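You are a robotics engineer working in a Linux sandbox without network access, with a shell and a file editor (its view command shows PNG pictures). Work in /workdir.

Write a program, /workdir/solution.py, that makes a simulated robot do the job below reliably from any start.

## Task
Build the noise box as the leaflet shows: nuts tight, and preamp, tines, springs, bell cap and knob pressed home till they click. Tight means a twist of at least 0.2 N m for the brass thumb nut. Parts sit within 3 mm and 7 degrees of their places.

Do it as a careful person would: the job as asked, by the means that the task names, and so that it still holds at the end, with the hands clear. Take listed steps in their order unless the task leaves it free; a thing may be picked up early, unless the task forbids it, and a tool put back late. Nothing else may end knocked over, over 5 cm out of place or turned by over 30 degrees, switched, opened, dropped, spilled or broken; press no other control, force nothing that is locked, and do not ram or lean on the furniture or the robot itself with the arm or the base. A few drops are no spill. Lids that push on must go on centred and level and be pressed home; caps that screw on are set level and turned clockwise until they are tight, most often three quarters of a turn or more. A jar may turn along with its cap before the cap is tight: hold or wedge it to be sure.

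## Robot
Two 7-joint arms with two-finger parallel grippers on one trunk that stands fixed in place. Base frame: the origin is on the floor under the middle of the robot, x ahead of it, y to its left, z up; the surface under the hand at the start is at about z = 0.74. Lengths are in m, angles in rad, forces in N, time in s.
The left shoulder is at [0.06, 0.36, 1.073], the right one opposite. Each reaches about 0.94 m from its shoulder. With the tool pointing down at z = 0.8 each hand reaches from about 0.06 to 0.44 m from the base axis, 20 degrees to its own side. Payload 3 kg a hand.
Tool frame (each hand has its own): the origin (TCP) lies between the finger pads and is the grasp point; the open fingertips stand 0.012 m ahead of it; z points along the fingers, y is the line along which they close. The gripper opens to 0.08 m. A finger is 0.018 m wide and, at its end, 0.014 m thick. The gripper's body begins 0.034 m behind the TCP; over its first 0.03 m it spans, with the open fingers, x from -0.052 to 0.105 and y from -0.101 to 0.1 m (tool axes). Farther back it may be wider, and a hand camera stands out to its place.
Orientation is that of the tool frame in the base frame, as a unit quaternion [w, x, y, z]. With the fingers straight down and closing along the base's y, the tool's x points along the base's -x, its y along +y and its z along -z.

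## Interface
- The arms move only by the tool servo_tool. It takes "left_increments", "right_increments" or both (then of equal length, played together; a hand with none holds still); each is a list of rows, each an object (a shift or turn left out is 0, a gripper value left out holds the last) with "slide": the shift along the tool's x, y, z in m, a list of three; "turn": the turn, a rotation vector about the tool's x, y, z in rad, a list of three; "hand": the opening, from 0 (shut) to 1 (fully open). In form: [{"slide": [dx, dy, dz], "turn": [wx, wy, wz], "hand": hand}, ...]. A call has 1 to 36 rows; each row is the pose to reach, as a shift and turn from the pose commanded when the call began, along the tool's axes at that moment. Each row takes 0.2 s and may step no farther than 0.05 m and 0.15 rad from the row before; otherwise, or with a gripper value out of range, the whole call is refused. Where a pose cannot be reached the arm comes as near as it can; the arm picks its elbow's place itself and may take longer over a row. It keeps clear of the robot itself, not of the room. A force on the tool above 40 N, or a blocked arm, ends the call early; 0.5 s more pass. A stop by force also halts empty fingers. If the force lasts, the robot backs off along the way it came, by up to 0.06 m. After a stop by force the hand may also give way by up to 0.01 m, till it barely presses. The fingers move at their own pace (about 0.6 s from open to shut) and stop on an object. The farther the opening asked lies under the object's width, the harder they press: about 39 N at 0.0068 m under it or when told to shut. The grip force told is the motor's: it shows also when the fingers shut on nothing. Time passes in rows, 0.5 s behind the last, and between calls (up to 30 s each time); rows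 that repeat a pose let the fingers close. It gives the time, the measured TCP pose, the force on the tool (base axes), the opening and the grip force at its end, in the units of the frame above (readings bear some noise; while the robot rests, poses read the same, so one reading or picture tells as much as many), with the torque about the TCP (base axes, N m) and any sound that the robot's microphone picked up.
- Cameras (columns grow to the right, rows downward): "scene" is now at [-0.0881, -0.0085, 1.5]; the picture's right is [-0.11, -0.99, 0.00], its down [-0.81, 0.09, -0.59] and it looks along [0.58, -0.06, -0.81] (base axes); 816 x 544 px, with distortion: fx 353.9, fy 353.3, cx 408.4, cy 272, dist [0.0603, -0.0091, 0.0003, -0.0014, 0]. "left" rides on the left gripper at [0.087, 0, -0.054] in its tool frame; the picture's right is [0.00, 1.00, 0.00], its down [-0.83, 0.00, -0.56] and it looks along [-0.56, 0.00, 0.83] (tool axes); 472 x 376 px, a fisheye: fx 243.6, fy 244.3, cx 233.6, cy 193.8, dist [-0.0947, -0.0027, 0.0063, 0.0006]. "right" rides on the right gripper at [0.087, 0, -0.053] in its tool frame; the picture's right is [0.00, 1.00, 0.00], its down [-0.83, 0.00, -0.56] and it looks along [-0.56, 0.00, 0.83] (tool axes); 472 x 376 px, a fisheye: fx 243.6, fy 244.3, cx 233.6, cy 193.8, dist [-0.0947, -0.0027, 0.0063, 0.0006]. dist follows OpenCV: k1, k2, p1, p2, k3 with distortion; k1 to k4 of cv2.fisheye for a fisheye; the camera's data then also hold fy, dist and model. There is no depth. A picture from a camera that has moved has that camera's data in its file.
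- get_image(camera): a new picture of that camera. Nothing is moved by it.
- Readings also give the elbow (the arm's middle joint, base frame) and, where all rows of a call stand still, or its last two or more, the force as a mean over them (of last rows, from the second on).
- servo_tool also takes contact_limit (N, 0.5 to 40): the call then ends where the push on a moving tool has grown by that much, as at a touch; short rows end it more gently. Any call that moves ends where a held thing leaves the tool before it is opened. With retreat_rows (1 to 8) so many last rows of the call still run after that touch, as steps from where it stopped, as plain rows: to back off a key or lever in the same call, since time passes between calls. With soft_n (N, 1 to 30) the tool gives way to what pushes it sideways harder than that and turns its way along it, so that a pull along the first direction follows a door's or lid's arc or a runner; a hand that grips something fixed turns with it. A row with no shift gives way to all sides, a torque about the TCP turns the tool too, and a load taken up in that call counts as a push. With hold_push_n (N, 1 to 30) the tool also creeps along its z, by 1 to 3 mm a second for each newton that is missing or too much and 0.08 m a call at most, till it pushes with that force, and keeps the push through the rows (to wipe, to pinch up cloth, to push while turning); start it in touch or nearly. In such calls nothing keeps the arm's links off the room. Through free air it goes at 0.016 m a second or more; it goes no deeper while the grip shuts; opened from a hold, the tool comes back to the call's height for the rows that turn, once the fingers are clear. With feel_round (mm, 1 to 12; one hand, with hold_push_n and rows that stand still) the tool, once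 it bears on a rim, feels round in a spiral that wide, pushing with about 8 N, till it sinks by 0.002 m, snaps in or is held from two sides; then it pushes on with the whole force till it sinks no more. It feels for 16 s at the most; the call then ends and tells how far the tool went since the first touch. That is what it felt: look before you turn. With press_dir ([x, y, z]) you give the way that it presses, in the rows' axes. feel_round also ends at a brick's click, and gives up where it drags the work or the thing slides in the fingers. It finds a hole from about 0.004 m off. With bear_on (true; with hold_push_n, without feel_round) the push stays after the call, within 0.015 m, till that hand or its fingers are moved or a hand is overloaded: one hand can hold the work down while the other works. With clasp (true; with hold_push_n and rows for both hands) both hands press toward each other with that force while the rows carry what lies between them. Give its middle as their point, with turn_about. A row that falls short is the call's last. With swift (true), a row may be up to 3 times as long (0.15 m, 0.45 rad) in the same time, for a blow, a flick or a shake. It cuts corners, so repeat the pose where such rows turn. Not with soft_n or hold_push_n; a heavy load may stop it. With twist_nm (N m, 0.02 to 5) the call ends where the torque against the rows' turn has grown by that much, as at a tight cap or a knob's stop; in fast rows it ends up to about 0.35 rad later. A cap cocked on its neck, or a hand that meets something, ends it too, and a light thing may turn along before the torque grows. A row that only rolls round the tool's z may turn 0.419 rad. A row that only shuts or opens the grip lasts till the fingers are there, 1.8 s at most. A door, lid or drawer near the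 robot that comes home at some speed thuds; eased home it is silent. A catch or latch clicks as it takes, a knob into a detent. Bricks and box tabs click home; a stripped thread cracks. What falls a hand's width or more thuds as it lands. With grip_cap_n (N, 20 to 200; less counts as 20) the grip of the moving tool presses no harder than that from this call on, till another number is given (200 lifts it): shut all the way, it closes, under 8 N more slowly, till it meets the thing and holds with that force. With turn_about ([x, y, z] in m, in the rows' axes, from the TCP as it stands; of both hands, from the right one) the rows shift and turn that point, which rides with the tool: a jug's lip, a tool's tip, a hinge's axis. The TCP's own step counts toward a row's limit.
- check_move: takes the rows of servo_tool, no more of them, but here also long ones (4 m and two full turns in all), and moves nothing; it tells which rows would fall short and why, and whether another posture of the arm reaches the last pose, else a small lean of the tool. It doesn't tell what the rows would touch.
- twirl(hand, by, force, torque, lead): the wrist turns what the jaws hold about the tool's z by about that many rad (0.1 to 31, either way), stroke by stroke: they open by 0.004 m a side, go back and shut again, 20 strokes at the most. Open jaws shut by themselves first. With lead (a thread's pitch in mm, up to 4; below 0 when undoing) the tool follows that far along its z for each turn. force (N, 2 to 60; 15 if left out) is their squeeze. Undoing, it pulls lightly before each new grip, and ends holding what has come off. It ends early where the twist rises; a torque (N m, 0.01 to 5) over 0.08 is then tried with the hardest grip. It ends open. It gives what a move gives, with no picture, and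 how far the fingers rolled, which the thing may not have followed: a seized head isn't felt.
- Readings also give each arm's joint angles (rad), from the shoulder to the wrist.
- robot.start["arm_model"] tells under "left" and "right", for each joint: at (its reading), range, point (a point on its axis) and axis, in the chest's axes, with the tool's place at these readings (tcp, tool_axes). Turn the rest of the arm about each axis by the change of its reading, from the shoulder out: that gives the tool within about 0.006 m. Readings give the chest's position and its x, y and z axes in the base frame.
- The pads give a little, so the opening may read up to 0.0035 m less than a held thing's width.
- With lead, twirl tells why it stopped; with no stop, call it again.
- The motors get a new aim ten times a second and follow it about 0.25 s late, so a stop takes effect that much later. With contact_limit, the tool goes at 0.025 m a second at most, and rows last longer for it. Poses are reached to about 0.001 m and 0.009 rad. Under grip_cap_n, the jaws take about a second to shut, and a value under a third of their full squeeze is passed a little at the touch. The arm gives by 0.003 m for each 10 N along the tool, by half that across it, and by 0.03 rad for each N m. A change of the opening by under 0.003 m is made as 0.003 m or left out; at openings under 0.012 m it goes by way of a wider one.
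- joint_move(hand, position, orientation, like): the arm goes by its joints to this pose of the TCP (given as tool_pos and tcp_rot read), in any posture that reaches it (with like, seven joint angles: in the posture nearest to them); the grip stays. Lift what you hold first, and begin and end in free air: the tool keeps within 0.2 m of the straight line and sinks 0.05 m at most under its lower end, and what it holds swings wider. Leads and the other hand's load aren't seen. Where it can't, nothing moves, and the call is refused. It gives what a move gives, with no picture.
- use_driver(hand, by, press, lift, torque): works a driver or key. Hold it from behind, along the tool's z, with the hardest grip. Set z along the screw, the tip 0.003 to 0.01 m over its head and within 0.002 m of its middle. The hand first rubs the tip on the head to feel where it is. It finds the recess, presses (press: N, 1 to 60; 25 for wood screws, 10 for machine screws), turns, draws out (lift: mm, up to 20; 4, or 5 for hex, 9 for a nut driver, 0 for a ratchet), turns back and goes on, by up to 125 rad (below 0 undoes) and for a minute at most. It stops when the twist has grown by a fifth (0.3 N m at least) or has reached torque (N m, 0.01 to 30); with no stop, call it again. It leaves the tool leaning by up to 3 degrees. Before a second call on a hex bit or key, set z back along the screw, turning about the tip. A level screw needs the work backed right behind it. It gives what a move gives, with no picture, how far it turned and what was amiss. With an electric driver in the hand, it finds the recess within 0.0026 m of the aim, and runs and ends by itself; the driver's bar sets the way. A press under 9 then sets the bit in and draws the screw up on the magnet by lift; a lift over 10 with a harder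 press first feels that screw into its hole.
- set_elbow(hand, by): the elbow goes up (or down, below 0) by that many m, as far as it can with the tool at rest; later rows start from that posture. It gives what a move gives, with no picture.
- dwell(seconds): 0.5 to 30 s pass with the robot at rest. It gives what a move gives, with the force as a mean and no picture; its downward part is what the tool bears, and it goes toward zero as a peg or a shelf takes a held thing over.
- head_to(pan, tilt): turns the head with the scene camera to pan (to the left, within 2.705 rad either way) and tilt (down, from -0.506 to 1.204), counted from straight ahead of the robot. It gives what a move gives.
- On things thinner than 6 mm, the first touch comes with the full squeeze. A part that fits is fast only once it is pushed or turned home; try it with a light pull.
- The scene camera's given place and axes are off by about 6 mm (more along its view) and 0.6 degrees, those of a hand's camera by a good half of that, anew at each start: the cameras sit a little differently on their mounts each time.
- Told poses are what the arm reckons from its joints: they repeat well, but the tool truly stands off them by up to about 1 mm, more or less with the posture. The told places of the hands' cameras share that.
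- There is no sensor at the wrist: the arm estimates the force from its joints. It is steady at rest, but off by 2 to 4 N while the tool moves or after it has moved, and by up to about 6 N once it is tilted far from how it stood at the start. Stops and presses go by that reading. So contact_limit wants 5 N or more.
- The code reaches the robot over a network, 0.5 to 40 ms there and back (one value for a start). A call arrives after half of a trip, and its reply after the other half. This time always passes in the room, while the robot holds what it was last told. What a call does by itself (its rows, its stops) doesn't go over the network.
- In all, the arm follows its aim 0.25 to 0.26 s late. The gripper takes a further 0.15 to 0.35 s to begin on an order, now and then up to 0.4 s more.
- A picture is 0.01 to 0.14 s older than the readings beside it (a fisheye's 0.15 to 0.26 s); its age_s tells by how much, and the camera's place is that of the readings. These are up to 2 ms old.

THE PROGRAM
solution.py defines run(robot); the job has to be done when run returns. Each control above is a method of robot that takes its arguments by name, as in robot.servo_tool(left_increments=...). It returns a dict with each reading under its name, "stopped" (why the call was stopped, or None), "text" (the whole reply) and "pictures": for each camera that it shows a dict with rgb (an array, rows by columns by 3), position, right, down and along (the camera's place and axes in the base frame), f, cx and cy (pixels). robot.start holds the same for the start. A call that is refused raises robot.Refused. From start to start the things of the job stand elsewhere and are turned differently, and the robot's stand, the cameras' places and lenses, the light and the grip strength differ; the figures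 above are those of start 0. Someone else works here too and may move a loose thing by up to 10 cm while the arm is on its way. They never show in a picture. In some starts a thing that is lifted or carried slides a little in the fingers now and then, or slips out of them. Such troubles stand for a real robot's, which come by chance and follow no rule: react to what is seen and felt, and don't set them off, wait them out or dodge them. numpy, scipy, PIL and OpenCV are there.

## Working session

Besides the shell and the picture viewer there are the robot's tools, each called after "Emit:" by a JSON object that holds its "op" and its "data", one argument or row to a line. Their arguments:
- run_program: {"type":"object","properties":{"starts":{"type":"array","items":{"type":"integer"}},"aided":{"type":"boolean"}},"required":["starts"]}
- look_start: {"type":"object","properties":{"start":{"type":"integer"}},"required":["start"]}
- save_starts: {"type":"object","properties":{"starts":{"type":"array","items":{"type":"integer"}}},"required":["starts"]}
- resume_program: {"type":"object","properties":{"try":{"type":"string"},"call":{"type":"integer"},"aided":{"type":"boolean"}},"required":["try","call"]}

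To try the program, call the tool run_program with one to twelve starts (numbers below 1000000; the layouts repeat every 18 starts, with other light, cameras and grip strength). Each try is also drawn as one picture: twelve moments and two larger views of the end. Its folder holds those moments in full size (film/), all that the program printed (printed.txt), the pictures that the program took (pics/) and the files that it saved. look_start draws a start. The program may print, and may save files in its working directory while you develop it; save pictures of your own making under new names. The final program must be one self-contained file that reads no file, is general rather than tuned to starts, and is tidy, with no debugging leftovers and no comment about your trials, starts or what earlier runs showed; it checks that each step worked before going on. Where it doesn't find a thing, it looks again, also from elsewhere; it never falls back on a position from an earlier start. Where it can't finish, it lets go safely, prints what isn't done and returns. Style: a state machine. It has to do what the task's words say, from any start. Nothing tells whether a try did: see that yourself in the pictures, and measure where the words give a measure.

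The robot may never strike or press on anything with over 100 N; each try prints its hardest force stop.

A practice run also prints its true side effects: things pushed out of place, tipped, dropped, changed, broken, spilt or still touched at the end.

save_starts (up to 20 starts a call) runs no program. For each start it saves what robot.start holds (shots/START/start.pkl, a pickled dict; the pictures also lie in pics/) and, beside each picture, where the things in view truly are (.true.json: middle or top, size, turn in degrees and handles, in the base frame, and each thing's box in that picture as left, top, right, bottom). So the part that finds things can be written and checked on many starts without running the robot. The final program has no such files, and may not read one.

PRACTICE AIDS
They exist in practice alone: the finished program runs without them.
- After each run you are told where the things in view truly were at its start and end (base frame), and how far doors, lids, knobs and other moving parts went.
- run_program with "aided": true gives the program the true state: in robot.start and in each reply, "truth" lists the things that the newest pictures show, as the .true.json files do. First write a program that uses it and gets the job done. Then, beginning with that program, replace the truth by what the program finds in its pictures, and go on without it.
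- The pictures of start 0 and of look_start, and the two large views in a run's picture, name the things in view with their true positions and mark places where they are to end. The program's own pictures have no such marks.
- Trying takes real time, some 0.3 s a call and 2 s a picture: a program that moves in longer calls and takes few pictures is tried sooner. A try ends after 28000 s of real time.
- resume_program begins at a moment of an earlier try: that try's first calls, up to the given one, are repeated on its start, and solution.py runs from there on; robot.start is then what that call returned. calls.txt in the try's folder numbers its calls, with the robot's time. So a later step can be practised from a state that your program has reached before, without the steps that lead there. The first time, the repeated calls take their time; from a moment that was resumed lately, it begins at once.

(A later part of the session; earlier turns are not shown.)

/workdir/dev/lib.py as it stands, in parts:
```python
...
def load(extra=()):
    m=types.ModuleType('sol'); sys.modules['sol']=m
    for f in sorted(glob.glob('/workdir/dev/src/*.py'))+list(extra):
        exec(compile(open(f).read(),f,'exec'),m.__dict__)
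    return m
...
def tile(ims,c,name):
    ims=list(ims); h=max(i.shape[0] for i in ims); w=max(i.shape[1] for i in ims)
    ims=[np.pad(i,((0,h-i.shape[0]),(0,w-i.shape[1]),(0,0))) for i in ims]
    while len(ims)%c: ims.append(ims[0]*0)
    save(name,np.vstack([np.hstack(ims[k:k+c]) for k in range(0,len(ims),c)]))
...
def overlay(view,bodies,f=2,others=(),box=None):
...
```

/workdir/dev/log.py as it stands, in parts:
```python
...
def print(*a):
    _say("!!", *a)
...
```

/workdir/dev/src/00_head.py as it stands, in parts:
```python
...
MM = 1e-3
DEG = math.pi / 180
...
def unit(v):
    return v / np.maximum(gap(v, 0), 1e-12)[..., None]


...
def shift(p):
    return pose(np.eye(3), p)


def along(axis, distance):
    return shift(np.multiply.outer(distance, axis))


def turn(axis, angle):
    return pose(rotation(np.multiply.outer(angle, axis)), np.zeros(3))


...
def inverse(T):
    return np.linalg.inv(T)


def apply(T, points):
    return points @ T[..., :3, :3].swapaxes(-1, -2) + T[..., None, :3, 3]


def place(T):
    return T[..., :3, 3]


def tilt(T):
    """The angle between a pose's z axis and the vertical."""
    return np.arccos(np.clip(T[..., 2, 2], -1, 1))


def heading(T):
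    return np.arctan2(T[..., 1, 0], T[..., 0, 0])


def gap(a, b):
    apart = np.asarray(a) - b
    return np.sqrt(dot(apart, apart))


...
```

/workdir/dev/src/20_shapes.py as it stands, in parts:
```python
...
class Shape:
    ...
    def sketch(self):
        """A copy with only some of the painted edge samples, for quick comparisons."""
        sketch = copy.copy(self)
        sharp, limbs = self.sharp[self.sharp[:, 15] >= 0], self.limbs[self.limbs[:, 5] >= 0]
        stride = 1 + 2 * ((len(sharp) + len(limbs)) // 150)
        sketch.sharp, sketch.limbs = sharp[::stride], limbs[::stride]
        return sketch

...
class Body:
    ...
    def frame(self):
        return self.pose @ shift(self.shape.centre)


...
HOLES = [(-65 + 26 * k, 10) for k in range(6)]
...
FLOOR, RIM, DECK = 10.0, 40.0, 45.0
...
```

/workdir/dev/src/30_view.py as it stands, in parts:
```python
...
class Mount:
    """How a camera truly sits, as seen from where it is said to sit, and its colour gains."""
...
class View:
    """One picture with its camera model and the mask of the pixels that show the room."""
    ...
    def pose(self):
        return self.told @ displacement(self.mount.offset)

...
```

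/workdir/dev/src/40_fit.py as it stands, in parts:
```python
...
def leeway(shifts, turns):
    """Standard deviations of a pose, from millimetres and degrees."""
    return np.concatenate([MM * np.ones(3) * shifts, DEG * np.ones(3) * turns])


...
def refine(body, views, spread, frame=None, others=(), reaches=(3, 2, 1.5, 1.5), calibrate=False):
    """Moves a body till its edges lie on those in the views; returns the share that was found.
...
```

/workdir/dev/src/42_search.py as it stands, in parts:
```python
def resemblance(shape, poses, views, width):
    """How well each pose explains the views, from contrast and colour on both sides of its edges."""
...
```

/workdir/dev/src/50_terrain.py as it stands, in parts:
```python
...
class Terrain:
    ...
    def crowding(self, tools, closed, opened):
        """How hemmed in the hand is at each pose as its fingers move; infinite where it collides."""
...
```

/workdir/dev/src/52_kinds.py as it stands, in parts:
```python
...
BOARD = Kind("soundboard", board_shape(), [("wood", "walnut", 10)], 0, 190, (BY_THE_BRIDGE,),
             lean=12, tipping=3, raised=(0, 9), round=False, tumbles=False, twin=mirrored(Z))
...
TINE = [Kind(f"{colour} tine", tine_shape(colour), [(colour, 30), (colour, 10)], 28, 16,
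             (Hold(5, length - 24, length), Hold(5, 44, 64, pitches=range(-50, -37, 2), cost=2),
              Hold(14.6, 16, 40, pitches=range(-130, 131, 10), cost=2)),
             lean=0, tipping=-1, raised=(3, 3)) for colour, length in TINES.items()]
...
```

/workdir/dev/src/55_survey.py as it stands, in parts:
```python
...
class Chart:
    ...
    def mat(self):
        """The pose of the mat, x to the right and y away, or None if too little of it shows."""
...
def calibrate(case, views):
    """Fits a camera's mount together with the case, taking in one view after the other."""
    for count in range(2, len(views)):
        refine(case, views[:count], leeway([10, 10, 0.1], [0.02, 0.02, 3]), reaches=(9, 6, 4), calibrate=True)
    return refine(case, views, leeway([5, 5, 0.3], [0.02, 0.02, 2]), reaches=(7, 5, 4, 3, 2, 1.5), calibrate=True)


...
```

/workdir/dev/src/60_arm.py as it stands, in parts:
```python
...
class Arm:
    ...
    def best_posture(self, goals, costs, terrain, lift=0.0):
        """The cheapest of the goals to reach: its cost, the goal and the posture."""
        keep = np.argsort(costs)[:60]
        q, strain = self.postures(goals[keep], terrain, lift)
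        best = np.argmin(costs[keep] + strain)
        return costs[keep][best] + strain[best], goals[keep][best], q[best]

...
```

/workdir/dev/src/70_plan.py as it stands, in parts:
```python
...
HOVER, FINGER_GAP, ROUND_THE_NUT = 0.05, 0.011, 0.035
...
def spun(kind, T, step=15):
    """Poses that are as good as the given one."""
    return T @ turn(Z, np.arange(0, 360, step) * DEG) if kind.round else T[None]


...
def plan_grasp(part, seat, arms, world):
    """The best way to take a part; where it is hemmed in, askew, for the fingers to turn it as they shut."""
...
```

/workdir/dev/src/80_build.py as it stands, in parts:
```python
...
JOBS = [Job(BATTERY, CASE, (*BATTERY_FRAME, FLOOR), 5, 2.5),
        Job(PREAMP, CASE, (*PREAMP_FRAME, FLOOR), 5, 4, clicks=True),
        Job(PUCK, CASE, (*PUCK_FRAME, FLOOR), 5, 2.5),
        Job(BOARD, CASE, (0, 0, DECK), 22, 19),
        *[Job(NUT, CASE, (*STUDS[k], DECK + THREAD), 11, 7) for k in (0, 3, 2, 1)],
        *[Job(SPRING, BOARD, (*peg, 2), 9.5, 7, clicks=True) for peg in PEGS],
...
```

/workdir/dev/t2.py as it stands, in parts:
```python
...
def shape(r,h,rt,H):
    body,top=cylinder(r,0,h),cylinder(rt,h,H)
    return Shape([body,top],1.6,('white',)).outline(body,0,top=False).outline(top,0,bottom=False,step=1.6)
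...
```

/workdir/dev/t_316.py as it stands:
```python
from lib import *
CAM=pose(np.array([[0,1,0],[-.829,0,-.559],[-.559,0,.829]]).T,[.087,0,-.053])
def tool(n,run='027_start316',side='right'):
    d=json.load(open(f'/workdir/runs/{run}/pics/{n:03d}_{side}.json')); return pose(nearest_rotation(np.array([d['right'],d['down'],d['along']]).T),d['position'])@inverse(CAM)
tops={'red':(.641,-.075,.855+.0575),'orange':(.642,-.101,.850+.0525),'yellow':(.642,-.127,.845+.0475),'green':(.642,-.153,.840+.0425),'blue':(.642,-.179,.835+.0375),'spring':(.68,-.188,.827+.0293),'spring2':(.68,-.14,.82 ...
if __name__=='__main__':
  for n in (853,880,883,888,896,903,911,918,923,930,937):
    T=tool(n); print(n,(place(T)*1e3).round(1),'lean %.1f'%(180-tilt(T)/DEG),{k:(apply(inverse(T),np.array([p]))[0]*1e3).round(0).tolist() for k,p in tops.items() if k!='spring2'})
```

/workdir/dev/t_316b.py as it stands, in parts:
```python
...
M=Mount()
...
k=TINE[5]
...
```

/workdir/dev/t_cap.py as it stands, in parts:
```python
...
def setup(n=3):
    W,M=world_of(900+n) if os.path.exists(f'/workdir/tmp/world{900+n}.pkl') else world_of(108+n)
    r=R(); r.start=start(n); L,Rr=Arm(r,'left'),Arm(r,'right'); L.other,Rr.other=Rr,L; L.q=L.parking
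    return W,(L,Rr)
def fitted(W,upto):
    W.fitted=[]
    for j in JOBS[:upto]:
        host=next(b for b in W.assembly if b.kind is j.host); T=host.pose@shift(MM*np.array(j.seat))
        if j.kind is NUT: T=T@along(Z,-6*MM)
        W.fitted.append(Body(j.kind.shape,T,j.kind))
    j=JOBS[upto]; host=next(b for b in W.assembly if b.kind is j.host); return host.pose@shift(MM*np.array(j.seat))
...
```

```bash
cd /workdir/dev && export OMP_NUM_THREADS=1 OPENBLAS_NUM_THREADS=1 && nproc && cat > t_cap2.py <<'EOF'
from t_cap import *
rng=np.random.default_rng(int(sys.argv[1])); job=int(sys.argv[2]); N=int(sys.argv[3])
for i in range(N):
    n=3 if len(sys.argv)>4 else int(rng.integers(18)); W,arms=setup(n); kind=JOBS[job].kind
    base=np.array([.583,-.154,0]) if len(sys.argv)>4 else place(W.case.pose)*[1,1,0]
    W.case.pose=shift(base+[*rng.normal(0,.0015,2),W.case.pose[2,3]])@turn(Z,(rng.uniform(-94,-87))*DEG); seat=fitted(W,job)
    cap=Body(kind.shape,W.mat@shift([.31+rng.normal(0,.01),-.04+rng.normal(0,.01),0])@turn(Z,rng.uniform(0,6.28)),kind); W.loose=[cap]
    g=plan_grasp(cap,seat,arms,W); held=inverse(g.tool)@cap.pose
    terrain=W.terrain(without=cap); tools=spun(kind,seat,10)@inverse(held); c=terrain.crowding(tools,g.width,g.width+FINGER_GAP-2*MM)
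    fine=terrain.crowding(spun(kind,seat,2)@inverse(held),g.width,g.width+FINGER_GAP-2*MM)
    print(n,'cost %.2f'%g.cost,g.relay,g.arm.side,'lean %.0f'%(180-tilt(g.tool)/DEG),(place(held)*1e3).round(1),'free deg',2*(fine<np.inf).sum(),'best %.2f'%g.arm.best_posture(tools,c,terrain,HOVER)[0],flush=True)
EOF
for k in 1 2 3 4; do python t_cap2.py $k 19 15 x > ../tmp/cap$k.txt & done; wait; cat ../tmp/cap[1-4].txt
```

```text
1
3 cost 1.80 False right lean 20 [ 3.3 -0.  19.2] free deg 74 best 0.60
3 cost 1.79 False right lean 20 [ 3.3  0.  19.2] free deg 76 best 0.57
3 cost 1.80 False right lean 20 [ 3.3  0.  19.2] free deg 74 best 0.58
3 cost 2.15 False right lean 10 [-3.4  0.  18.1] free deg 46 best 1.20
3 cost 2.16 False right lean 10 [-3.4  0.  18.1] free deg 48 best 1.20
3 cost 1.75 False right lean 10 [-3.4  0.  18.1] free deg 48 best 0.80
3 cost 2.16 False right lean 10 [-3.4  0.  18.1] free deg 48 best 1.19
3 cost 2.15 False right lean 10 [-3.4  0.  18.1] free deg 46 best 1.22
3 cost 2.21 False right lean 20 [ 3.3 -0.  19.2] free deg 74 best 0.97
3 cost 2.15 False right lean 10 [-3.4 -0.  18.1] free deg 46 best 1.18
3 cost 2.20 False right lean 20 [ 3.3  0.  19.2] free deg 74 best 0.97
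3 cost 2.18 False right lean 20 [ 3.3 -0.  19.2] free deg 76 best 0.94
3 cost 2.18 False right lean 20 [ 3.3 -0.  19.2] free deg 76 best 0.95
3 cost 2.16 False right lean 10 [-3.4  0.  18.1] free deg 48 best 1.19
3 cost 2.18 False right lean 20 [ 3.3 -0.  19.2] free deg 74 best 0.98
3 cost 2.16 False right lean 20 [ 3.3 -0.  19.2] free deg 74 best 0.98
3 cost 2.16 False right lean 20 [ 3.3 -0.  19.2] free deg 74 best 1.00
3 cost 2.17 False right lean 20 [ 3.3 -0.  19.2] free deg 74 best 0.95
3 cost 2.17 False right lean 20 [ 3.3  0.  19.2] free deg 74 best 0.99
3 cost 2.20 False right lean 20 [ 3.3  0.  19.2] free deg 74 best 0.97
3 cost 2.18 False right lean 20 [ 3.3  0.  19.2] free deg 74 best 0.98
3 cost 2.19 False right lean 20 [ 3.3  0.  19.2] free deg 76 best 0.94
3 cost 2.19 False right lean 20 [ 3.3  0.  19.2] free deg 74 best 0.94
3 cost 1.80 False right lean 20 [ 3.3  0.  19.2] free deg 74 best 0.57
3 cost 2.16 False right lean 10 [-3.4 -0.  18.1] free deg 46 best 1.19
3 cost 2.19 False right lean 20 [ 3.3  0.  19.2] free deg 76 best 0.97
3 cost 2.18 False right lean 20 [ 3.3  0.  19.2] free deg 74 best 0.99
3 cost 2.17 False right lean 10 [-3.4  0.  18.1] free deg 48 best 1.19
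3 cost 1.82 False right lean 20 [ 3.3 -0.  19.2] free deg 74 best 0.57
3 cost 2.19 False right lean 20 [ 3.3 -0.  19.2] free deg 76 best 1.01
3 cost 1.79 False right lean 20 [ 3.3  0.  19.2] free deg 74 best 0.57
3 cost 1.75 False right lean 20 [ 3.3  0.  19.2] free deg 74 best 0.58
3 cost 2.19 False right lean 20 [ 3.3  0.  19.2] free deg 74 best 0.96
3 cost 2.18 False right lean 20 [ 3.3  0.  19.2] free deg 72 best 0.98
3 cost 2.20 False right lean 20 [ 3.3 -0.  19.2] free deg 74 best 0.94
3 cost 2.18 False right lean 20 [ 3.3  0.  19.2] free deg 76 best 0.97
3 cost 1.77 False right lean 10 [-3.4 -0.  18.1] free deg 50 best 0.80
3 cost 2.17 False right lean 20 [ 3.3  0.  19.2] free deg 76 best 0.97
3 cost 2.18 False right lean 20 [ 3.3 -0.  19.2] free deg 74 best 0.95
3 cost 2.18 False right lean 20 [ 3.3  0.  19.2] free deg 72 best 0.98
3 cost 2.23 False right lean 20 [ 3.3  0.  19.2] free deg 74 best 0.96
3 cost 2.21 False right lean 20 [ 3.3 -0.  19.2] free deg 76 best 0.95
3 cost 2.18 False right lean 20 [ 3.3 -0.  19.2] free deg 74 best 0.96
3 cost 2.18 False right lean 20 [ 3.3 -0.  19.2] free deg 72 best 0.97
3 cost 2.20 False right lean 20 [ 3.3 -0.  19.2] free deg 74 best 0.97
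3 cost 2.21 False right lean 20 [ 3.3 -0.  19.2] free deg 76 best 0.95
3 cost 1.75 False right lean 10 [-3.4  0.  18.1] free deg 46 best 0.82
3 cost 1.81 False right lean 20 [ 3.3 -0.  19.2] free deg 74 best 0.58
3 cost 2.17 False right lean 20 [ 3.3 -0.  19.2] free deg 74 best 0.95
3 cost 2.16 False right lean 20 [ 3.3  0.  19.2] free deg 74 best 0.97
3 cost 2.15 False right lean 10 [-3.4  0.  18.1] free deg 46 best 1.18
3 cost 1.78 False right lean 20 [ 3.3  0.  19.2] free deg 74 best 0.58
3 cost 2.20 False right lean 20 [ 3.3 -0.  19.2] free deg 74 best 0.97
3 cost 2.15 False right lean 10 [-3.4 -0.  18.1] free deg 48 best 1.18
3 cost 2.15 False right lean 10 [-3.4 -0.  18.1] free deg 46 best 1.18
3 cost 1.77 False right lean 10 [-3.4  0.  18.1] free deg 48 best 0.83
3 cost 1.75 False right lean 10 [-3.4  0.  18.1] free deg 46 best 0.80
3 cost 1.81 False right lean 20 [ 3.3  0.  19.2] free deg 74 best 0.56
3 cost 2.17 False right lean 20 [ 3.3 -0.  19.2] free deg 76 best 0.99
3 cost 2.23 False right lean 20 [ 3.3 -0.  19.2] free deg 76 best 0.99
```

Emit:
{"op": "save_starts", "data": {
  "starts": [327]
}}

```text
shots/327: start.pkl, pics/000_scene.true.json, pics/000_right.true.json, pics/000_left.true.json
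```

```bash
cd /workdir/dev && export OMP_NUM_THREADS=1 OPENBLAS_NUM_THREADS=1 && cat > t_329.py <<'EOF'
from t_316 import *
run='028_start329'
F=sorted(glob.glob(f'/workdir/runs/{run}/pics/*.json'),key=lambda f:int(os.path.basename(f).split('_')[0]))
for f in F:
    n=int(os.path.basename(f).split('_')[0]); side=os.path.basename(f).split('_')[1][:-5]
    if n<800 or side=='scene': continue
    T=tool(n,run,side); print(n,side,(place(T)*1e3).round(1),'lean %.1f'%(180-tilt(T)/DEG),'yaw %.0f'%(heading(T)/DEG))
EOF
python t_329.py
```

```text
802 right [ 491.2 -154.3  871.9] lean 0.0 yaw -103
818 right [ 491.3 -153.2  894.6] lean 0.0 yaw -113
834 right [ 491.5 -154.1  893.8] lean 0.0 yaw -113
851 right [ 491.1 -153.3  894. ] lean 0.0 yaw -113
867 right [ 491.7 -153.2  894.5] lean 0.0 yaw -113
883 right [ 492.  -152.3  893.7] lean 0.0 yaw -113
899 right [ 491.3 -152.6  893.9] lean 0.0 yaw -103
916 right [ 491.6 -152.9  893.8] lean 0.0 yaw -103
932 right [ 491.8 -152.1  894. ] lean 0.0 yaw -103
952 right [ 545.1 -340.1  898.3] lean 0.0 yaw -150
955 right [ 548.9 -340.3  898.8] lean 0.0 yaw -30
960 right [ 609.  -330.8  853.4] lean 0.0 yaw -120
965 right [ 612.2 -329.5  853.7] lean 0.0 yaw -0
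970 right [ 594.4 -324.5  817.7] lean 6.7 yaw -19
983 right [ 457.9 -359.2  852.2] lean 17.5 yaw -150
986 right [ 464.2 -393.3  849.9] lean 20.2 yaw -30
990 right [ 417.8 -398.8  817.7] lean 38.1 yaw 60
1004 right [ 488.5 -164.4  885.8] lean 50.3 yaw -108
1019 right [ 487.6 -161.2  876.8] lean 50.5 yaw -108
1026 right [ 487.9 -163.5  867.8] lean 50.4 yaw -108
1032 right [ 489.  -163.6  868.1] lean 50.4 yaw -108
1044 right [ 348.9 -467.9  839.1] lean 33.8 yaw -180
1048 right [ 325.2 -523.3  875.9] lean 20.4 yaw -60
1057 right [ 349.  -467.1  840. ] lean 34.0 yaw 180
1062 right [ 326.  -522.5  876.1] lean 20.4 yaw -60
1068 left [ 294.8 -466.7  823.2] lean 30.2 yaw 84
1077 left [442.  -48.2 863.3] lean 30.2 yaw 165
1084 left [442.1 -48.  875.5] lean 30.2 yaw 165
1089 right [ 625.2 -308.9  842. ] lean 0.0 yaw -120
1092 right [ 615.8 -297.2  876.7] lean 0.0 yaw 120
1097 right [ 621.8 -311.3  811.7] lean 10.0 yaw -180
1105 right [ 438.7 -139.7  840.1] lean 10.0 yaw -165
1116 right [327.  -80.9 843.3] lean 17.9 yaw -120
1122 left [298.3 -84.3 844.3] lean 20.3 yaw 120
1126 left [ 310.2 -105.   819.3] lean 20.2 yaw 138
1134 left [438.8 -46.7 865.2] lean 20.2 yaw 164
```

```bash
cd /workdir && python - <<'EOF'
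import cv2,numpy as np,glob,os
F=sorted(glob.glob('runs/028_start329/pics/*_right.png'),key=lambda f:int(os.path.basename(f).split('_')[0]))
ims=[]
for f in F:
    n=int(os.path.basename(f).split('_')[0])
    if 745<n<1040 and n not in (834,851,867,899,916):
        im=cv2.imread(f)[110:376,100:370][::-1,::-1]; im=cv2.resize(im,None,fx=1.15,fy=1.15,interpolation=cv2.INTER_CUBIC); cv2.putText(im,str(n),(4,16),0,.55,(0,255,255),2); ims.append(im)
while len(ims)%6: ims.append(ims[0]*0)
cv2.imwrite('tmp/a.png',np.vstack([np.hstack(ims[i:i+6]) for i in range(0,len(ims),6)]))
EOF
cd dev; sed -i 's/n<800/not 720<n<820/' t_329.py; python t_329.py; sed -n 735,790p ../runs/028_start329/calls.txt | tr '\n' ';'
```

```text
723 right [ 550.7 -421.4  894.2] lean 0.0 yaw -30
727 right [ 547.6 -418.6  875.4] lean 0.0 yaw -105
736 right [ 490.8 -128.4  903.4] lean 0.0 yaw -99
746 right [ 546.4 -340.5  886.6] lean 0.0 yaw -120
749 right [ 546.3 -337.7  886.5] lean 0.0 yaw 120
754 right [ 547.7 -339.8  857.2] lean 0.0 yaw -165
763 right [ 490.5 -153.7  893.4] lean 0.0 yaw -103
777 right [ 492.5 -153.4  870.1] lean 0.0 yaw -103
789 right [ 490.7 -154.5  871. ] lean 0.0 yaw -103
802 right [ 491.2 -154.3  871.9] lean 0.0 yaw -103
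818 right [ 491.3 -153.2  894.6] lean 0.0 yaw -113
735 1194.0 s get_image;736 1194.9 s servo_tool;737 1195.6 s servo_tool;738 1197.4 s servo_tool;739 1199.1 s servo_tool;740 1200.0 s servo_tool;741 1201.8 s servo_tool;742 1202.9 s servo_tool;743 1204.6 s servo_tool;744 1205.7 s servo_tool;745 1206.8 s servo_tool;746 1207.8 s dwell;747 1207.8 s get_image;748 1208.7 s servo_tool;749 1209.5 s servo_tool;750 1211.4 s servo_tool;751 1213.2 s servo_tool;752 1214.1 s servo_tool;753 1215.8 s servo_tool;754 1216.9 s servo_tool;755 1218.6 s servo_tool;756 1219.5 s servo_tool;757 1220.6 s servo_tool;758 1222.3 s servo_tool;759 1223.1 s servo_tool;760 1224.2 s joint_move;761 1225.3 s servo_tool;762 1226.3 s dwell;763 1226.3 s get_image;764 1228.4 s servo_tool;765 1229.1 s servo_tool;766 1231.0 s servo_tool;767 1232.7 s servo_tool;768 1233.6 s servo_tool;769 1235.3 s servo_tool;770 1236.4 s servo_tool;771 1238.2 s servo_tool;772 1239.2 s servo_tool;773 1240.4 s servo_tool;774 1242.1 s servo_tool;775 1242.9 s servo_tool;776 1244.0 s joint_move;777 1244.9 s servo_tool;778 1245.9 s dwell;779 1246.0 s get_image;780 1247.9 s servo_tool;781 1248.6 s servo_tool;782 1250.5 s servo_tool;783 1252.2 s servo_tool;784 1253.2 s servo_tool;785 1254.9 s servo_tool;786 1256.0 s servo_tool;787 1257.7 s servo_tool;788 1258.8 s servo_tool;789 1259.9 s servo_tool;790 1261.4 s servo_tool;
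```

View /workdir/tmp/a.png

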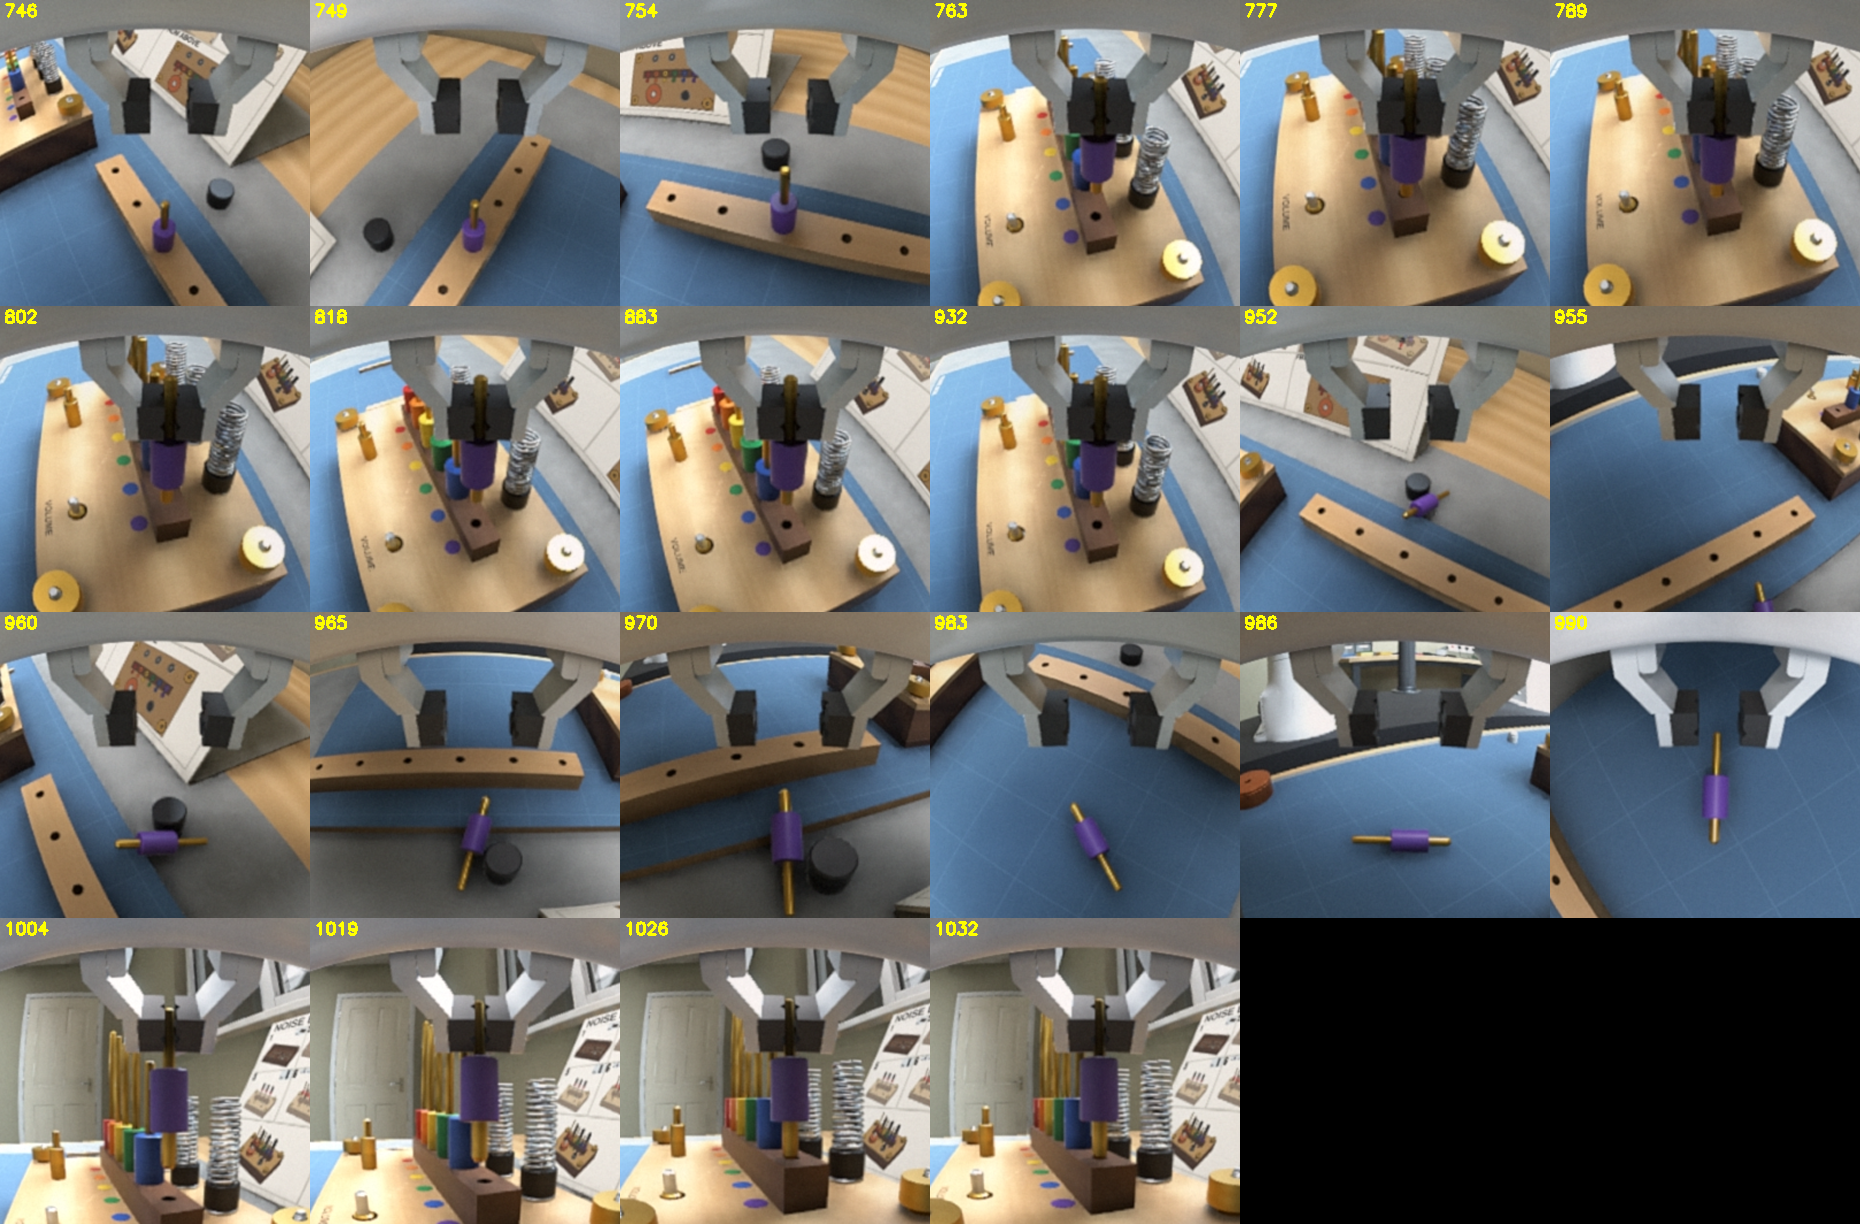

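```bash
cd /workdir/dev && cat t_316c.py; cat t_hand.py; sed -n '/^def tine_shape/,/^def /p' src/20_shapes.py; grep -n "TINES\|HOLES" src/20_shapes.py; cat src/40_fit.py
```

```text
from t_316b import *
part=Body(k.shape,shift([.697,-.389,.752]),k); refine(part,[view(n,.016) for n in (864,867,871)],leeway([3,3,.3],[.05,.05,.01]))
held=inverse(along(Z,-.05)@tool(871))@part.pose
def show(tag,b,T): print(tag,'foot',(place(inverse(seat)@b.pose)*1e3).round(1),'tilt %.1f'%(tilt(b.pose)/DEG),'top',(apply(inverse(T)@b.pose,np.array([[0,0,.065]]))[0]*1e3).round(1))
v=view(880,.004); b=Body(k.shape,v.tool@held); show('880 prior',b,v.tool); fit_in_hand(b,v,False,.25); show('880 fit',b,v.tool)
for n in (888,896,903,911,923,937):
    v=view(n,.004)
    for m in (.25,.06):
        b=Body(k.shape,seat@along(Z,.0145)); fit_in_hand(b,v,True,m); show(f'{n} touch {m}',b,v.tool)
from lib import *
src=open('/workdir/tmp/55_v1.py').read(); G=dict(sol.__dict__); exec(src[src.index('def fit_in_hand'):],G); old=G['fit_in_hand']
import collections; N=collections.Counter(); RO=collections.Counter(); RN=collections.Counter()
for name in sys.argv[1:]:
    t=Try(name); prev=None
    for n,x in t.snaps.items():
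        if x['state'] in ('ALIGN','INSERT') and n in t.files and x['held'] is not None:
            k=JOBS[x['job']].kind; v=t.view(n); P=x['tool']@x['held']; touch=x['state']=='INSERT'; key=k.name.split()[-1]
            a,b=Body(k.shape,P),Body(k.shape,P); old(a,v,touch); r=fit_in_hand(b,v,touch,.25) or 0
            d=gap(place(a.pose),place(b.pose))/MM
            if d>.8: print(name,n,key,x['state'],'differs %.1f'%d,'old',((place(a.pose)-place(P))/MM).round(1),'%.0f'%(tilt(a.pose)/DEG),'new',((place(b.pose)-place(P))/MM).round(1),'%.0f'%(tilt(b.pose)/DEG),np.round(r,2),flush=True)
            if not touch and prev!='ALIGN' and key in ('tine','spring') and n%3==0:
                for s in (8,16):
                    Q=along(Z,s*MM)@a.pose; c,e=Body(k.shape,Q),Body(k.shape,Q); old(c,v,False); fit_in_hand(e,v,False,.25)
                    N[key,s]+=1; RO[key,s]+=gap(place(c.pose),place(a.pose))<2.5*MM; RN[key,s]+=gap(place(e.pose),place(a.pose))<2.5*MM
        prev=x['state']
print({k:(int(RO[k]),int(RN[k]),N[k]) for k in N})
def tine_shape(colour):
    foot, collar, rod = cylinder(2.3, 0, 15), cylinder(7.3, 15, 40), cylinder(2.3, 40, TINES[colour])
    shape = Shape([foot, collar, rod], 2.5, (colour, "brass")).outline(collar, 0)
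    return shape.outline(rod, 1, bottom=False, step=5).outline(foot, top=False, bottom=False, step=4)


def mat_shape():
157:HOLES = [(-65 + 26 * k, 10) for k in range(6)]
161:TINES = {"red": 115, "orange": 105, "yellow": 95, "green": 85, "blue": 75, "purple": 65}
195:    for x, y in HOLES:
246:    foot, collar, rod = cylinder(2.3, 0, 15), cylinder(7.3, 15, 40), cylinder(2.3, 40, TINES[colour])

# -------------------------------------------------------------------------------------- fitting

def leeway(shifts, turns):
    """Standard deviations of a pose, from millimetres and degrees."""
    return np.concatenate([MM * np.ones(3) * shifts, DEG * np.ones(3) * turns])


def hidden(points, eye, body, depth):
    """Which points lie behind the body, as seen from the eye."""
    sight = unit(eye - points)
    nearest = ((body.centre - points) * sight).sum(1)
    near = gap(points + np.maximum(nearest, 0)[:, None] * sight, body.centre) < body.shape.radius + 2 * MM
    steps = np.arange(-1, 1, 1.5 * MM / body.shape.radius) * body.shape.radius
    steps = np.maximum(nearest[near, None] + steps, 1.5 * MM)
    rays = points[near, None] + sight[near, None] * steps[..., None]
    near[near] = body.shape.depth(apply(inverse(body.pose), rays)).max(1) > depth
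    return near


def edge_samples(body, view, others):
    """The edge samples that a view shows: points, ways across and shades in the body's frame."""
    eye = place(view.pose)
    points, across, shown, _ = (a[0] for a in body.shape.edges(apply(inverse(body.pose), eye[None])))
    seen = apply(body.pose, points)
    shown &= view.shows(seen)
    for blocker in [body] + [other for other in others if other is not body]:
        shown[shown] = ~hidden(seen[shown], eye, blocker, 0.3 * MM if blocker is body else -1.2 * MM)
    return points[shown], across[shown], body.shape.shades[shown]


def find_edges(view, pixels, normals, shades, reach):
    """How far along each normal the picture has an edge, and how clear it is from 0 to 1."""
    offsets = np.arange(-reach - 1.25, reach + 1.3, 0.5)
    line = pixels[:, None] + normals[:, None] * offsets[:, None]
    beside = normals[:, None, ::-1] * [1, -1]
    profile = sum(sample(view.image, line + side * beside, cv2.INTER_CUBIC) for side in (-0.9, 0, 0.9)) / 3
    change = profile[:, :-3] - profile[:, 3:]
    strength = np.where(shades[:, None] == 0, gap(change, 0), shades[:, None] * change.sum(-1) / 1.7)
    before, here, after = strength[:, :-2], strength[:, 1:-1], strength[:, 2:]
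    offsets = offsets[1:-4] + 0.75
    merit = np.where((here >= before) & (here >= after), np.sqrt(np.maximum(here, 0)), 0)
    best = np.arange(len(pixels)), (merit * np.exp(-0.6 * (offsets / reach) ** 2)).argmax(1)
    fine = 0.25 * (before - after)[best] / np.minimum((before - 2 * here + after)[best], -1e-3)
    return offsets[best[1]] + np.clip(fine, -0.5, 0.5), merit[best] ** 4 / (merit[best] ** 4 + 150)


def refine(body, views, spread, frame=None, others=(), reaches=(3, 2, 1.5, 1.5), calibrate=False):
    """Moves a body till its edges lie on those in the views; returns the share that was found.

    The body may stray from its pose by about spread, along and about the axes of frame. Each of
    several views has a little play; with calibrate their common mount is fitted as well.
    """
    frame = body.frame if frame is None else frame
    rest, mount = inverse(frame) @ body.pose, views[0].mount
    cameras = [view.told if calibrate else view.pose for view in views]
    play = leeway(0.3, 0.1) if len(views) > 1 else leeway(0.001, 0.001)
    spread = np.array([spread, leeway(4, 0.25) if calibrate else leeway(0.001, 0.001)] + [play] * len(views))
    x, share = np.zeros_like(spread), 0.0
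    x[1] = calibrate * mount.offset
    nudges = 1e-5 * np.vstack([np.zeros(12), np.eye(12)])
    for number, reach in enumerate(reaches):
        if number % 3 == 0:
            samples = [edge_samples(body, view, others) for view in views]
        rows = []
        for k, (view, camera, (points, across, shades)) in enumerate(zip(views, cameras, samples), 2):
            if len(points):
                eyes = camera @ displacement(x[1] + x[k] + nudges[:, 6:])
                relative = inverse(eyes) @ frame @ displacement(x[0] + nudges[:, :6]) @ rest
                pixels = view.pixels(apply(relative, points))
                normals = unit(view.pixels(apply(relative[0], points + 0.1 * MM * across)) - pixels[0])
                slopes = ((pixels[1:] - pixels[0]) * normals).sum(-1).T / 1e-5
                J = np.zeros((len(points), *x.shape))
                J[:, 0], J[:, 1], J[:, k] = slopes[:, :6], slopes[:, 6:], slopes[:, 6:]
                rows.append((J.reshape(len(J), -1), *find_edges(view, pixels[0], normals, shades, reach)))
        if not rows:
            return 0.0
        J, miss, weight = (np.concatenate(column) for column in zip(*rows))
        stiffness, step = spread.ravel() ** -2.0, np.zeros(x.size)
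        for _ in range(5):
            trust = 2 * weight / (1 + ((miss - J @ step) / (0.3 * reach)) ** 2) / max(1.0, reach / 2) ** 2
            step = np.linalg.solve(J.T * trust @ J + np.diag(stiffness), J.T * trust @ miss - stiffness * x.ravel())
        x += step.reshape(x.shape)
        share = np.sum(weight * (np.abs(miss - J @ step) < 0.8)) / max(len(miss), 25)
        body.pose = frame @ displacement(x[0]) @ rest
        if calibrate:
            mount.offset = x[1].copy()
    return share
```

```bash
cd /workdir/dev && export OMP_NUM_THREADS=1 OPENBLAS_NUM_THREADS=1 && cat t_316b.py && cat > t_329b.py <<'EOF'
from t_316 import *
run='028_start329'; M=Mount(); k=TINE[5]
def view(n,opening):
    f=f'/workdir/runs/{run}/pics/{n:03d}_right'; d=json.load(open(f+'.json')); d['rgb']=cv2.imread(f+'.png')[...,::-1]; return View(d,M,tool(n,run),opening)
board=Body(BOARD.shape,shift([.481,-.09,.794])@turn(Z,-89*DEG),BOARD)
N=[int(os.path.basename(f).split('_')[0]) for f in sorted(glob.glob(f'/workdir/runs/{run}/pics/*_right.png'))]
V=[view(n,.02) for n in N if 560<n<1110 and gap(place(tool(n,run))[:2],[.481,-.09])<.11]
print(len(V),DECK)
board.pose=shift([.481,-.09,.749+DECK*MM])@turn(Z,-89*DEG)
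print(calibrate(board,V[::2]),M.offset*1e3,place(board.pose),heading(board.pose)/DEG)
if __name__=='__main__':
  part=Body(k.shape,shift([.547,-.339,.752]),k); print(refine(part,[view(n,.016) for n in (746,749,754)],leeway([3,3,.3],[.05,.05,.01])),place(part.pose))
  held=inverse(along(Z,-.05)@tool(754,run))@part.pose; print('held',place(held)*1e3)
  ims=[]
  for n in (763,777,789,802,818,883,932):
    v=view(n,.004); b=Body(k.shape,v.tool@held); refine(board,[v],leeway([2,2,.1],[.02,.02,1]),None,[b]); seat=board.pose@shift(MM*np.array([*HOLES[5],3.5]))
    print(n,'unmoved foot',(place(inverse(seat)@b.pose)*1e3).round(1))
    closing=unit(v.tool[:3,1]*[1,1,0]); frame=pose(np.stack([np.cross(closing,Z),closing,Z],1),place(v.tool@along(Z,5*MM)))
    for sw in (-12,-8,-4,0,4,8,12):
        best=None
        for s in (-6,-3,0,3):
            c=Body(k.shape,frame@along(Z,s*MM)@turn(Y,sw*DEG)@inverse(frame)@v.tool@held); sh=refine(c,[v],leeway([1.5,1,1.5],[.3,.3,.5]),frame,reaches=(4,3,2,1.5,1.5)); r=resemblance(k.shape.sketch(),c.pose[None],[v],1.5*MM)[0]
            if best is None or sh+r>best[0]+best[1]: best=(sh,r,c)
        c=best[2]; print('   ',sw,'share %.2f res %.2f'%best[:2],'foot',(place(inverse(seat)@c.pose)*1e3).round(1),'top in tool',(apply(inverse(v.tool)@c.pose,np.array([[0,0,.065]]))[0]*1e3).round(1))
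    ims.append(overlay(v,[b,board],4,[b,board],(b.centre-.012*Z,190)))
  tile(ims,4,'a.png')
EOF
python t_329b.py
```

```text
from t_316 import *
R='027_start316'
M=Mount()
def view(n,opening,run=R,side='right',M=M):
    d=json.load(open(f'/workdir/runs/{run}/pics/{n:03d}_{side}.json')); d['rgb']=cv2.imread(f'/workdir/runs/{run}/pics/{n:03d}_{side}.png')[...,::-1]
    v=View(d,M,tool(n,run,side),opening); v.n=n; return v
case=Body(CASE.shape,shift([.63,-.14,.749])@turn(Z,-90*DEG),CASE)
V=[view(n,.08) for n in (54,68,71,75,79,83,89,94)]
print(calibrate(case,V),place(case.pose),M.offset)
board=Body(BOARD.shape,shift([.632,-.14,.794])@turn(Z,-90*DEG),BOARD)
print(refine(board,[view(n,.004) for n in (880,888,896,903)],leeway([3,3,.1],[.02,.02,2])),place(board.pose))
seat=board.pose@shift(MM*np.array([*HOLES[5],3.5])); print('seat',place(seat))
k=TINE[5]
if __name__=='__main__':
  part=Body(k.shape,shift([.697,-.39,.752]),k); print(refine(part,[view(n,.016) for n in (864,867,871)],leeway([3,3,.3],[.05,.05,.01])),place(part.pose))
  T=tool(871); print('hover tool in part',place(inverse(part.pose)@T)*1e3,180-tilt(T)/DEG)
  T=along(Z,-.05)@T; held=inverse(T)@part.pose
  for n in (880,883,888,896,903,918,1077,1223):
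    v=view(n,.004); T=v.tool
    # scan of swing against slide
    closing = unit(T[:3, 1] * [1, 1, 0]); frame = pose(np.stack([np.cross(closing, Z), closing, Z], 1), place(T @ along(Z, 5 * MM)))
    out=[]
    for sw in range(-12,13,4):
        sl,ax=grid(np.arange(-22,8,1.)*MM,np.arange(-6,7,1.)*MM)
        P=T@along(Z,-sl)@along(X,ax)@along(Z,.008)@turn(Y,sw*DEG)@along(Z,-.008)@held
        b=Body(k.shape,P[resemblance(k.shape.sketch(),P,[v],1.5*MM).argmax()])
        s=refine(b,[v],leeway([2,1,2],[.3,.05,.5]),frame)
        top=apply(inverse(T)@b.pose,np.array([[0,0,.065]]))[0]*1e3
        out.append('%d:%.2f/%.2f top(%.1f,%.1f) foot%s'%(sw,s,resemblance(k.shape,b.pose[None],[v],MM)[0],top[0],top[2],(place(inverse(seat)@b.pose)*1e3).round(0)))
    print(n); [print('   ',o) for o in out]
25 45.0
0.586397844450241 [ 4.551  1.609 -4.028  2.579  0.95  -1.904] [ 0.481 -0.089  0.795] -88.80333919797428
0.7656064673643167 [ 0.547 -0.34   0.752]
held [ 0.387  0.421 55.577]
763 unmoved foot [-0.7 -1.1 39.3]
    -12 share 0.56 res 1.30 foot [-8.6  2.4 33.3] top in tool [ 5.4 -1.  -2. ]
    -8 share 0.53 res 1.24 foot [-6.5  1.7 34. ] top in tool [ 3.1 -0.8 -3.5]
    -4 share 0.65 res 1.15 foot [-3.7  1.  36.2] top in tool [ 1.4 -0.9 -6.2]
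    0 share 0.70 res 1.12 foot [-1.4  0.2 37. ] top in tool [-0.6 -0.6 -7.1]
    4 share 0.66 res 1.03 foot [ 4.1 -2.  42.6] top in tool [  0.7  -0.  -12.6]
    8 share 0.60 res 0.99 foot [ 6.2 -2.6 43.7] top in tool [ -1.6   0.1 -13.2]
    12 share 0.63 res 0.97 foot [ 8.3 -3.1 44.7] top in tool [ -3.9   0.1 -13.4]
777 unmoved foot [-1.   0.3 16. ]
    -12 share 0.34 res 1.26 foot [-9.6  2.4  9.9] top in tool [ 5.   0.5 -1.8]
    -8 share 0.66 res 1.17 foot [-6.6  3.3 10.2] top in tool [ 3.3 -1.  -2.9]
    -4 share 0.64 res 1.10 foot [-4.5  2.8 11. ] top in tool [ 1.  -1.  -4.2]
    0 share 0.64 res 1.05 foot [-1.4  1.8 13.5] top in tool [-0.3 -0.9 -6.9]
    4 share 0.54 res 1.09 foot [ 3.8 -0.1 18.6] top in tool [  0.6  -0.3 -11.8]
    8 share 0.62 res 1.03 foot [ 6.1 -0.9 19.8] top in tool [ -1.5  -0.1 -12.6]
    12 share 0.66 res 0.99 foot [ 8.2 -1.5 20.8] top in tool [ -3.7   0.  -12.8]
789 unmoved foot [ 0.1 -1.8 17. ]
    -12 share 0.53 res 1.25 foot [-7.4  1.7 10.6] top in tool [ 5.7 -1.  -1.6]
    -8 share 0.59 res 1.17 foot [-4.4  0.9 12.7] top in tool [ 4.4 -0.9 -4.5]
    -4 share 0.59 res 1.11 foot [-3.3  0.7 12. ] top in tool [ 1.  -1.  -4.3]
    0 share 0.59 res 1.06 foot [-0.4 -0.2 14.2] top in tool [-0.4 -1.  -6.7]
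    4 share 0.61 res 1.07 foot [ 5.3 -2.3 19.9] top in tool [  1.   -0.2 -12.2]
    8 share 0.63 res 1.03 foot [ 7.5 -3.  21.2] top in tool [ -1.2  -0.2 -13.1]
    12 share 0.70 res 1.00 foot [10.2 -3.8 23. ] top in tool [ -2.8  -0.  -14.1]
802 unmoved foot [ 0.2 -1.1 17.8]
    -12 share 0.51 res 1.23 foot [-7.3  2.4 11.4] top in tool [ 5.7 -1.1 -1.6]
    -8 share 0.61 res 1.18 foot [-5.2  1.9 12.1] top in tool [ 3.5 -1.  -3.1]
    -4 share 0.61 res 1.10 foot [-2.1  1.  14.3] top in tool [ 2.2 -1.  -5.8]
    0 share 0.64 res 1.07 foot [-0.1  0.4 15.1] top in tool [-0.3 -0.9 -6.7]
    4 share 0.59 res 1.09 foot [ 5.4 -1.6 20.7] top in tool [  1.   -0.2 -12.2]
    8 share 0.72 res 1.04 foot [ 7.8 -2.4 22.2] top in tool [ -1.   -0.1 -13.2]
    12 share 0.73 res 1.01 foot [10.1 -3.1 23.4] top in tool [ -3.1   0.  -13.7]
818 unmoved foot [-0.9 -1.1 40.4]
    -12 share 0.48 res 1.41 foot [-7.4  3.2 34.6] top in tool [ 6.2 -0.8 -2.2]
    -8 share 0.60 res 1.29 foot [-4.4  2.  36.9] top in tool [ 5.  -0.8 -5.3]
    -4 share 0.62 res 1.19 foot [-2.4  1.1 37.8] top in tool [ 2.7 -0.8 -6.7]
    0 share 0.66 res 1.15 foot [-0.5  0.2 38.6] top in tool [ 0.3 -0.8 -7.6]
    4 share 0.70 res 1.13 foot [ 2.4 -1.3 40.8] top in tool [-1.  -0.6 -9.7]
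    8 share 0.73 res 1.11 foot [ 4.5 -2.3 41.9] top in tool [ -3.2  -0.6 -10.3]
    12 share 0.52 res 1.02 foot [ 8.3 -4.6 45.8] top in tool [ -3.3  -0.1 -13.4]
883 unmoved foot [-2.2 -0.8 39.6]
    -12 share 0.30 res 0.83 foot [-11.8   3.   34.6] top in tool [ 3.6  0.8 -3. ]
    -8 share 0.40 res 1.21 foot [-8.   1.5 33.6] top in tool [ 3.2  0.7 -2.7]
    -4 share 0.60 res 1.22 foot [-3.2  1.2 36.8] top in tool [ 3.2 -0.9 -6.4]
    0 share 0.66 res 1.16 foot [-0.4 -0.2 39. ] top in tool [ 1.8 -0.8 -8.8]
    4 share 0.74 res 1.13 foot [ 1.7 -1.2 40.2] top in tool [-0.5 -0.7 -9.9]
    8 share 0.70 res 1.11 foot [ 4.2 -2.5 41.8] top in tool [ -2.1  -0.6 -11. ]
    12 share 0.53 res 1.03 foot [ 7.7 -4.7 45.2] top in tool [ -2.6   0.1 -13.6]
932 unmoved foot [-2.1 -1.5 39.8]
    -12 share 0.22 res 1.16 foot [-11.    1.5  34. ] top in tool [ 4.6 -0.2 -2.1]
    -8 share 0.40 res 1.27 foot [-7.3  0.  33.5] top in tool [ 4.   0.1 -2.4]
    -4 share 0.50 res 1.25 foot [-3.2  0.2 36.5] top in tool [ 3.4 -0.8 -5.9]
    0 share 0.55 res 1.16 foot [-0.1 -0.5 38.9] top in tool [ 2.1 -0.9 -8.5]
    4 share 0.58 res 1.11 foot [ 2.2 -1.2 40.5] top in tool [ -0.1  -0.8 -10. ]
    8 share 0.57 res 1.13 foot [ 4.7 -2.2 41.5] top in tool [ -1.9  -0.5 -10.6]
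    12 share 0.57 res 1.02 foot [ 8.7 -3.7 45.3] top in tool [ -2.2  -0.1 -13.5]
```

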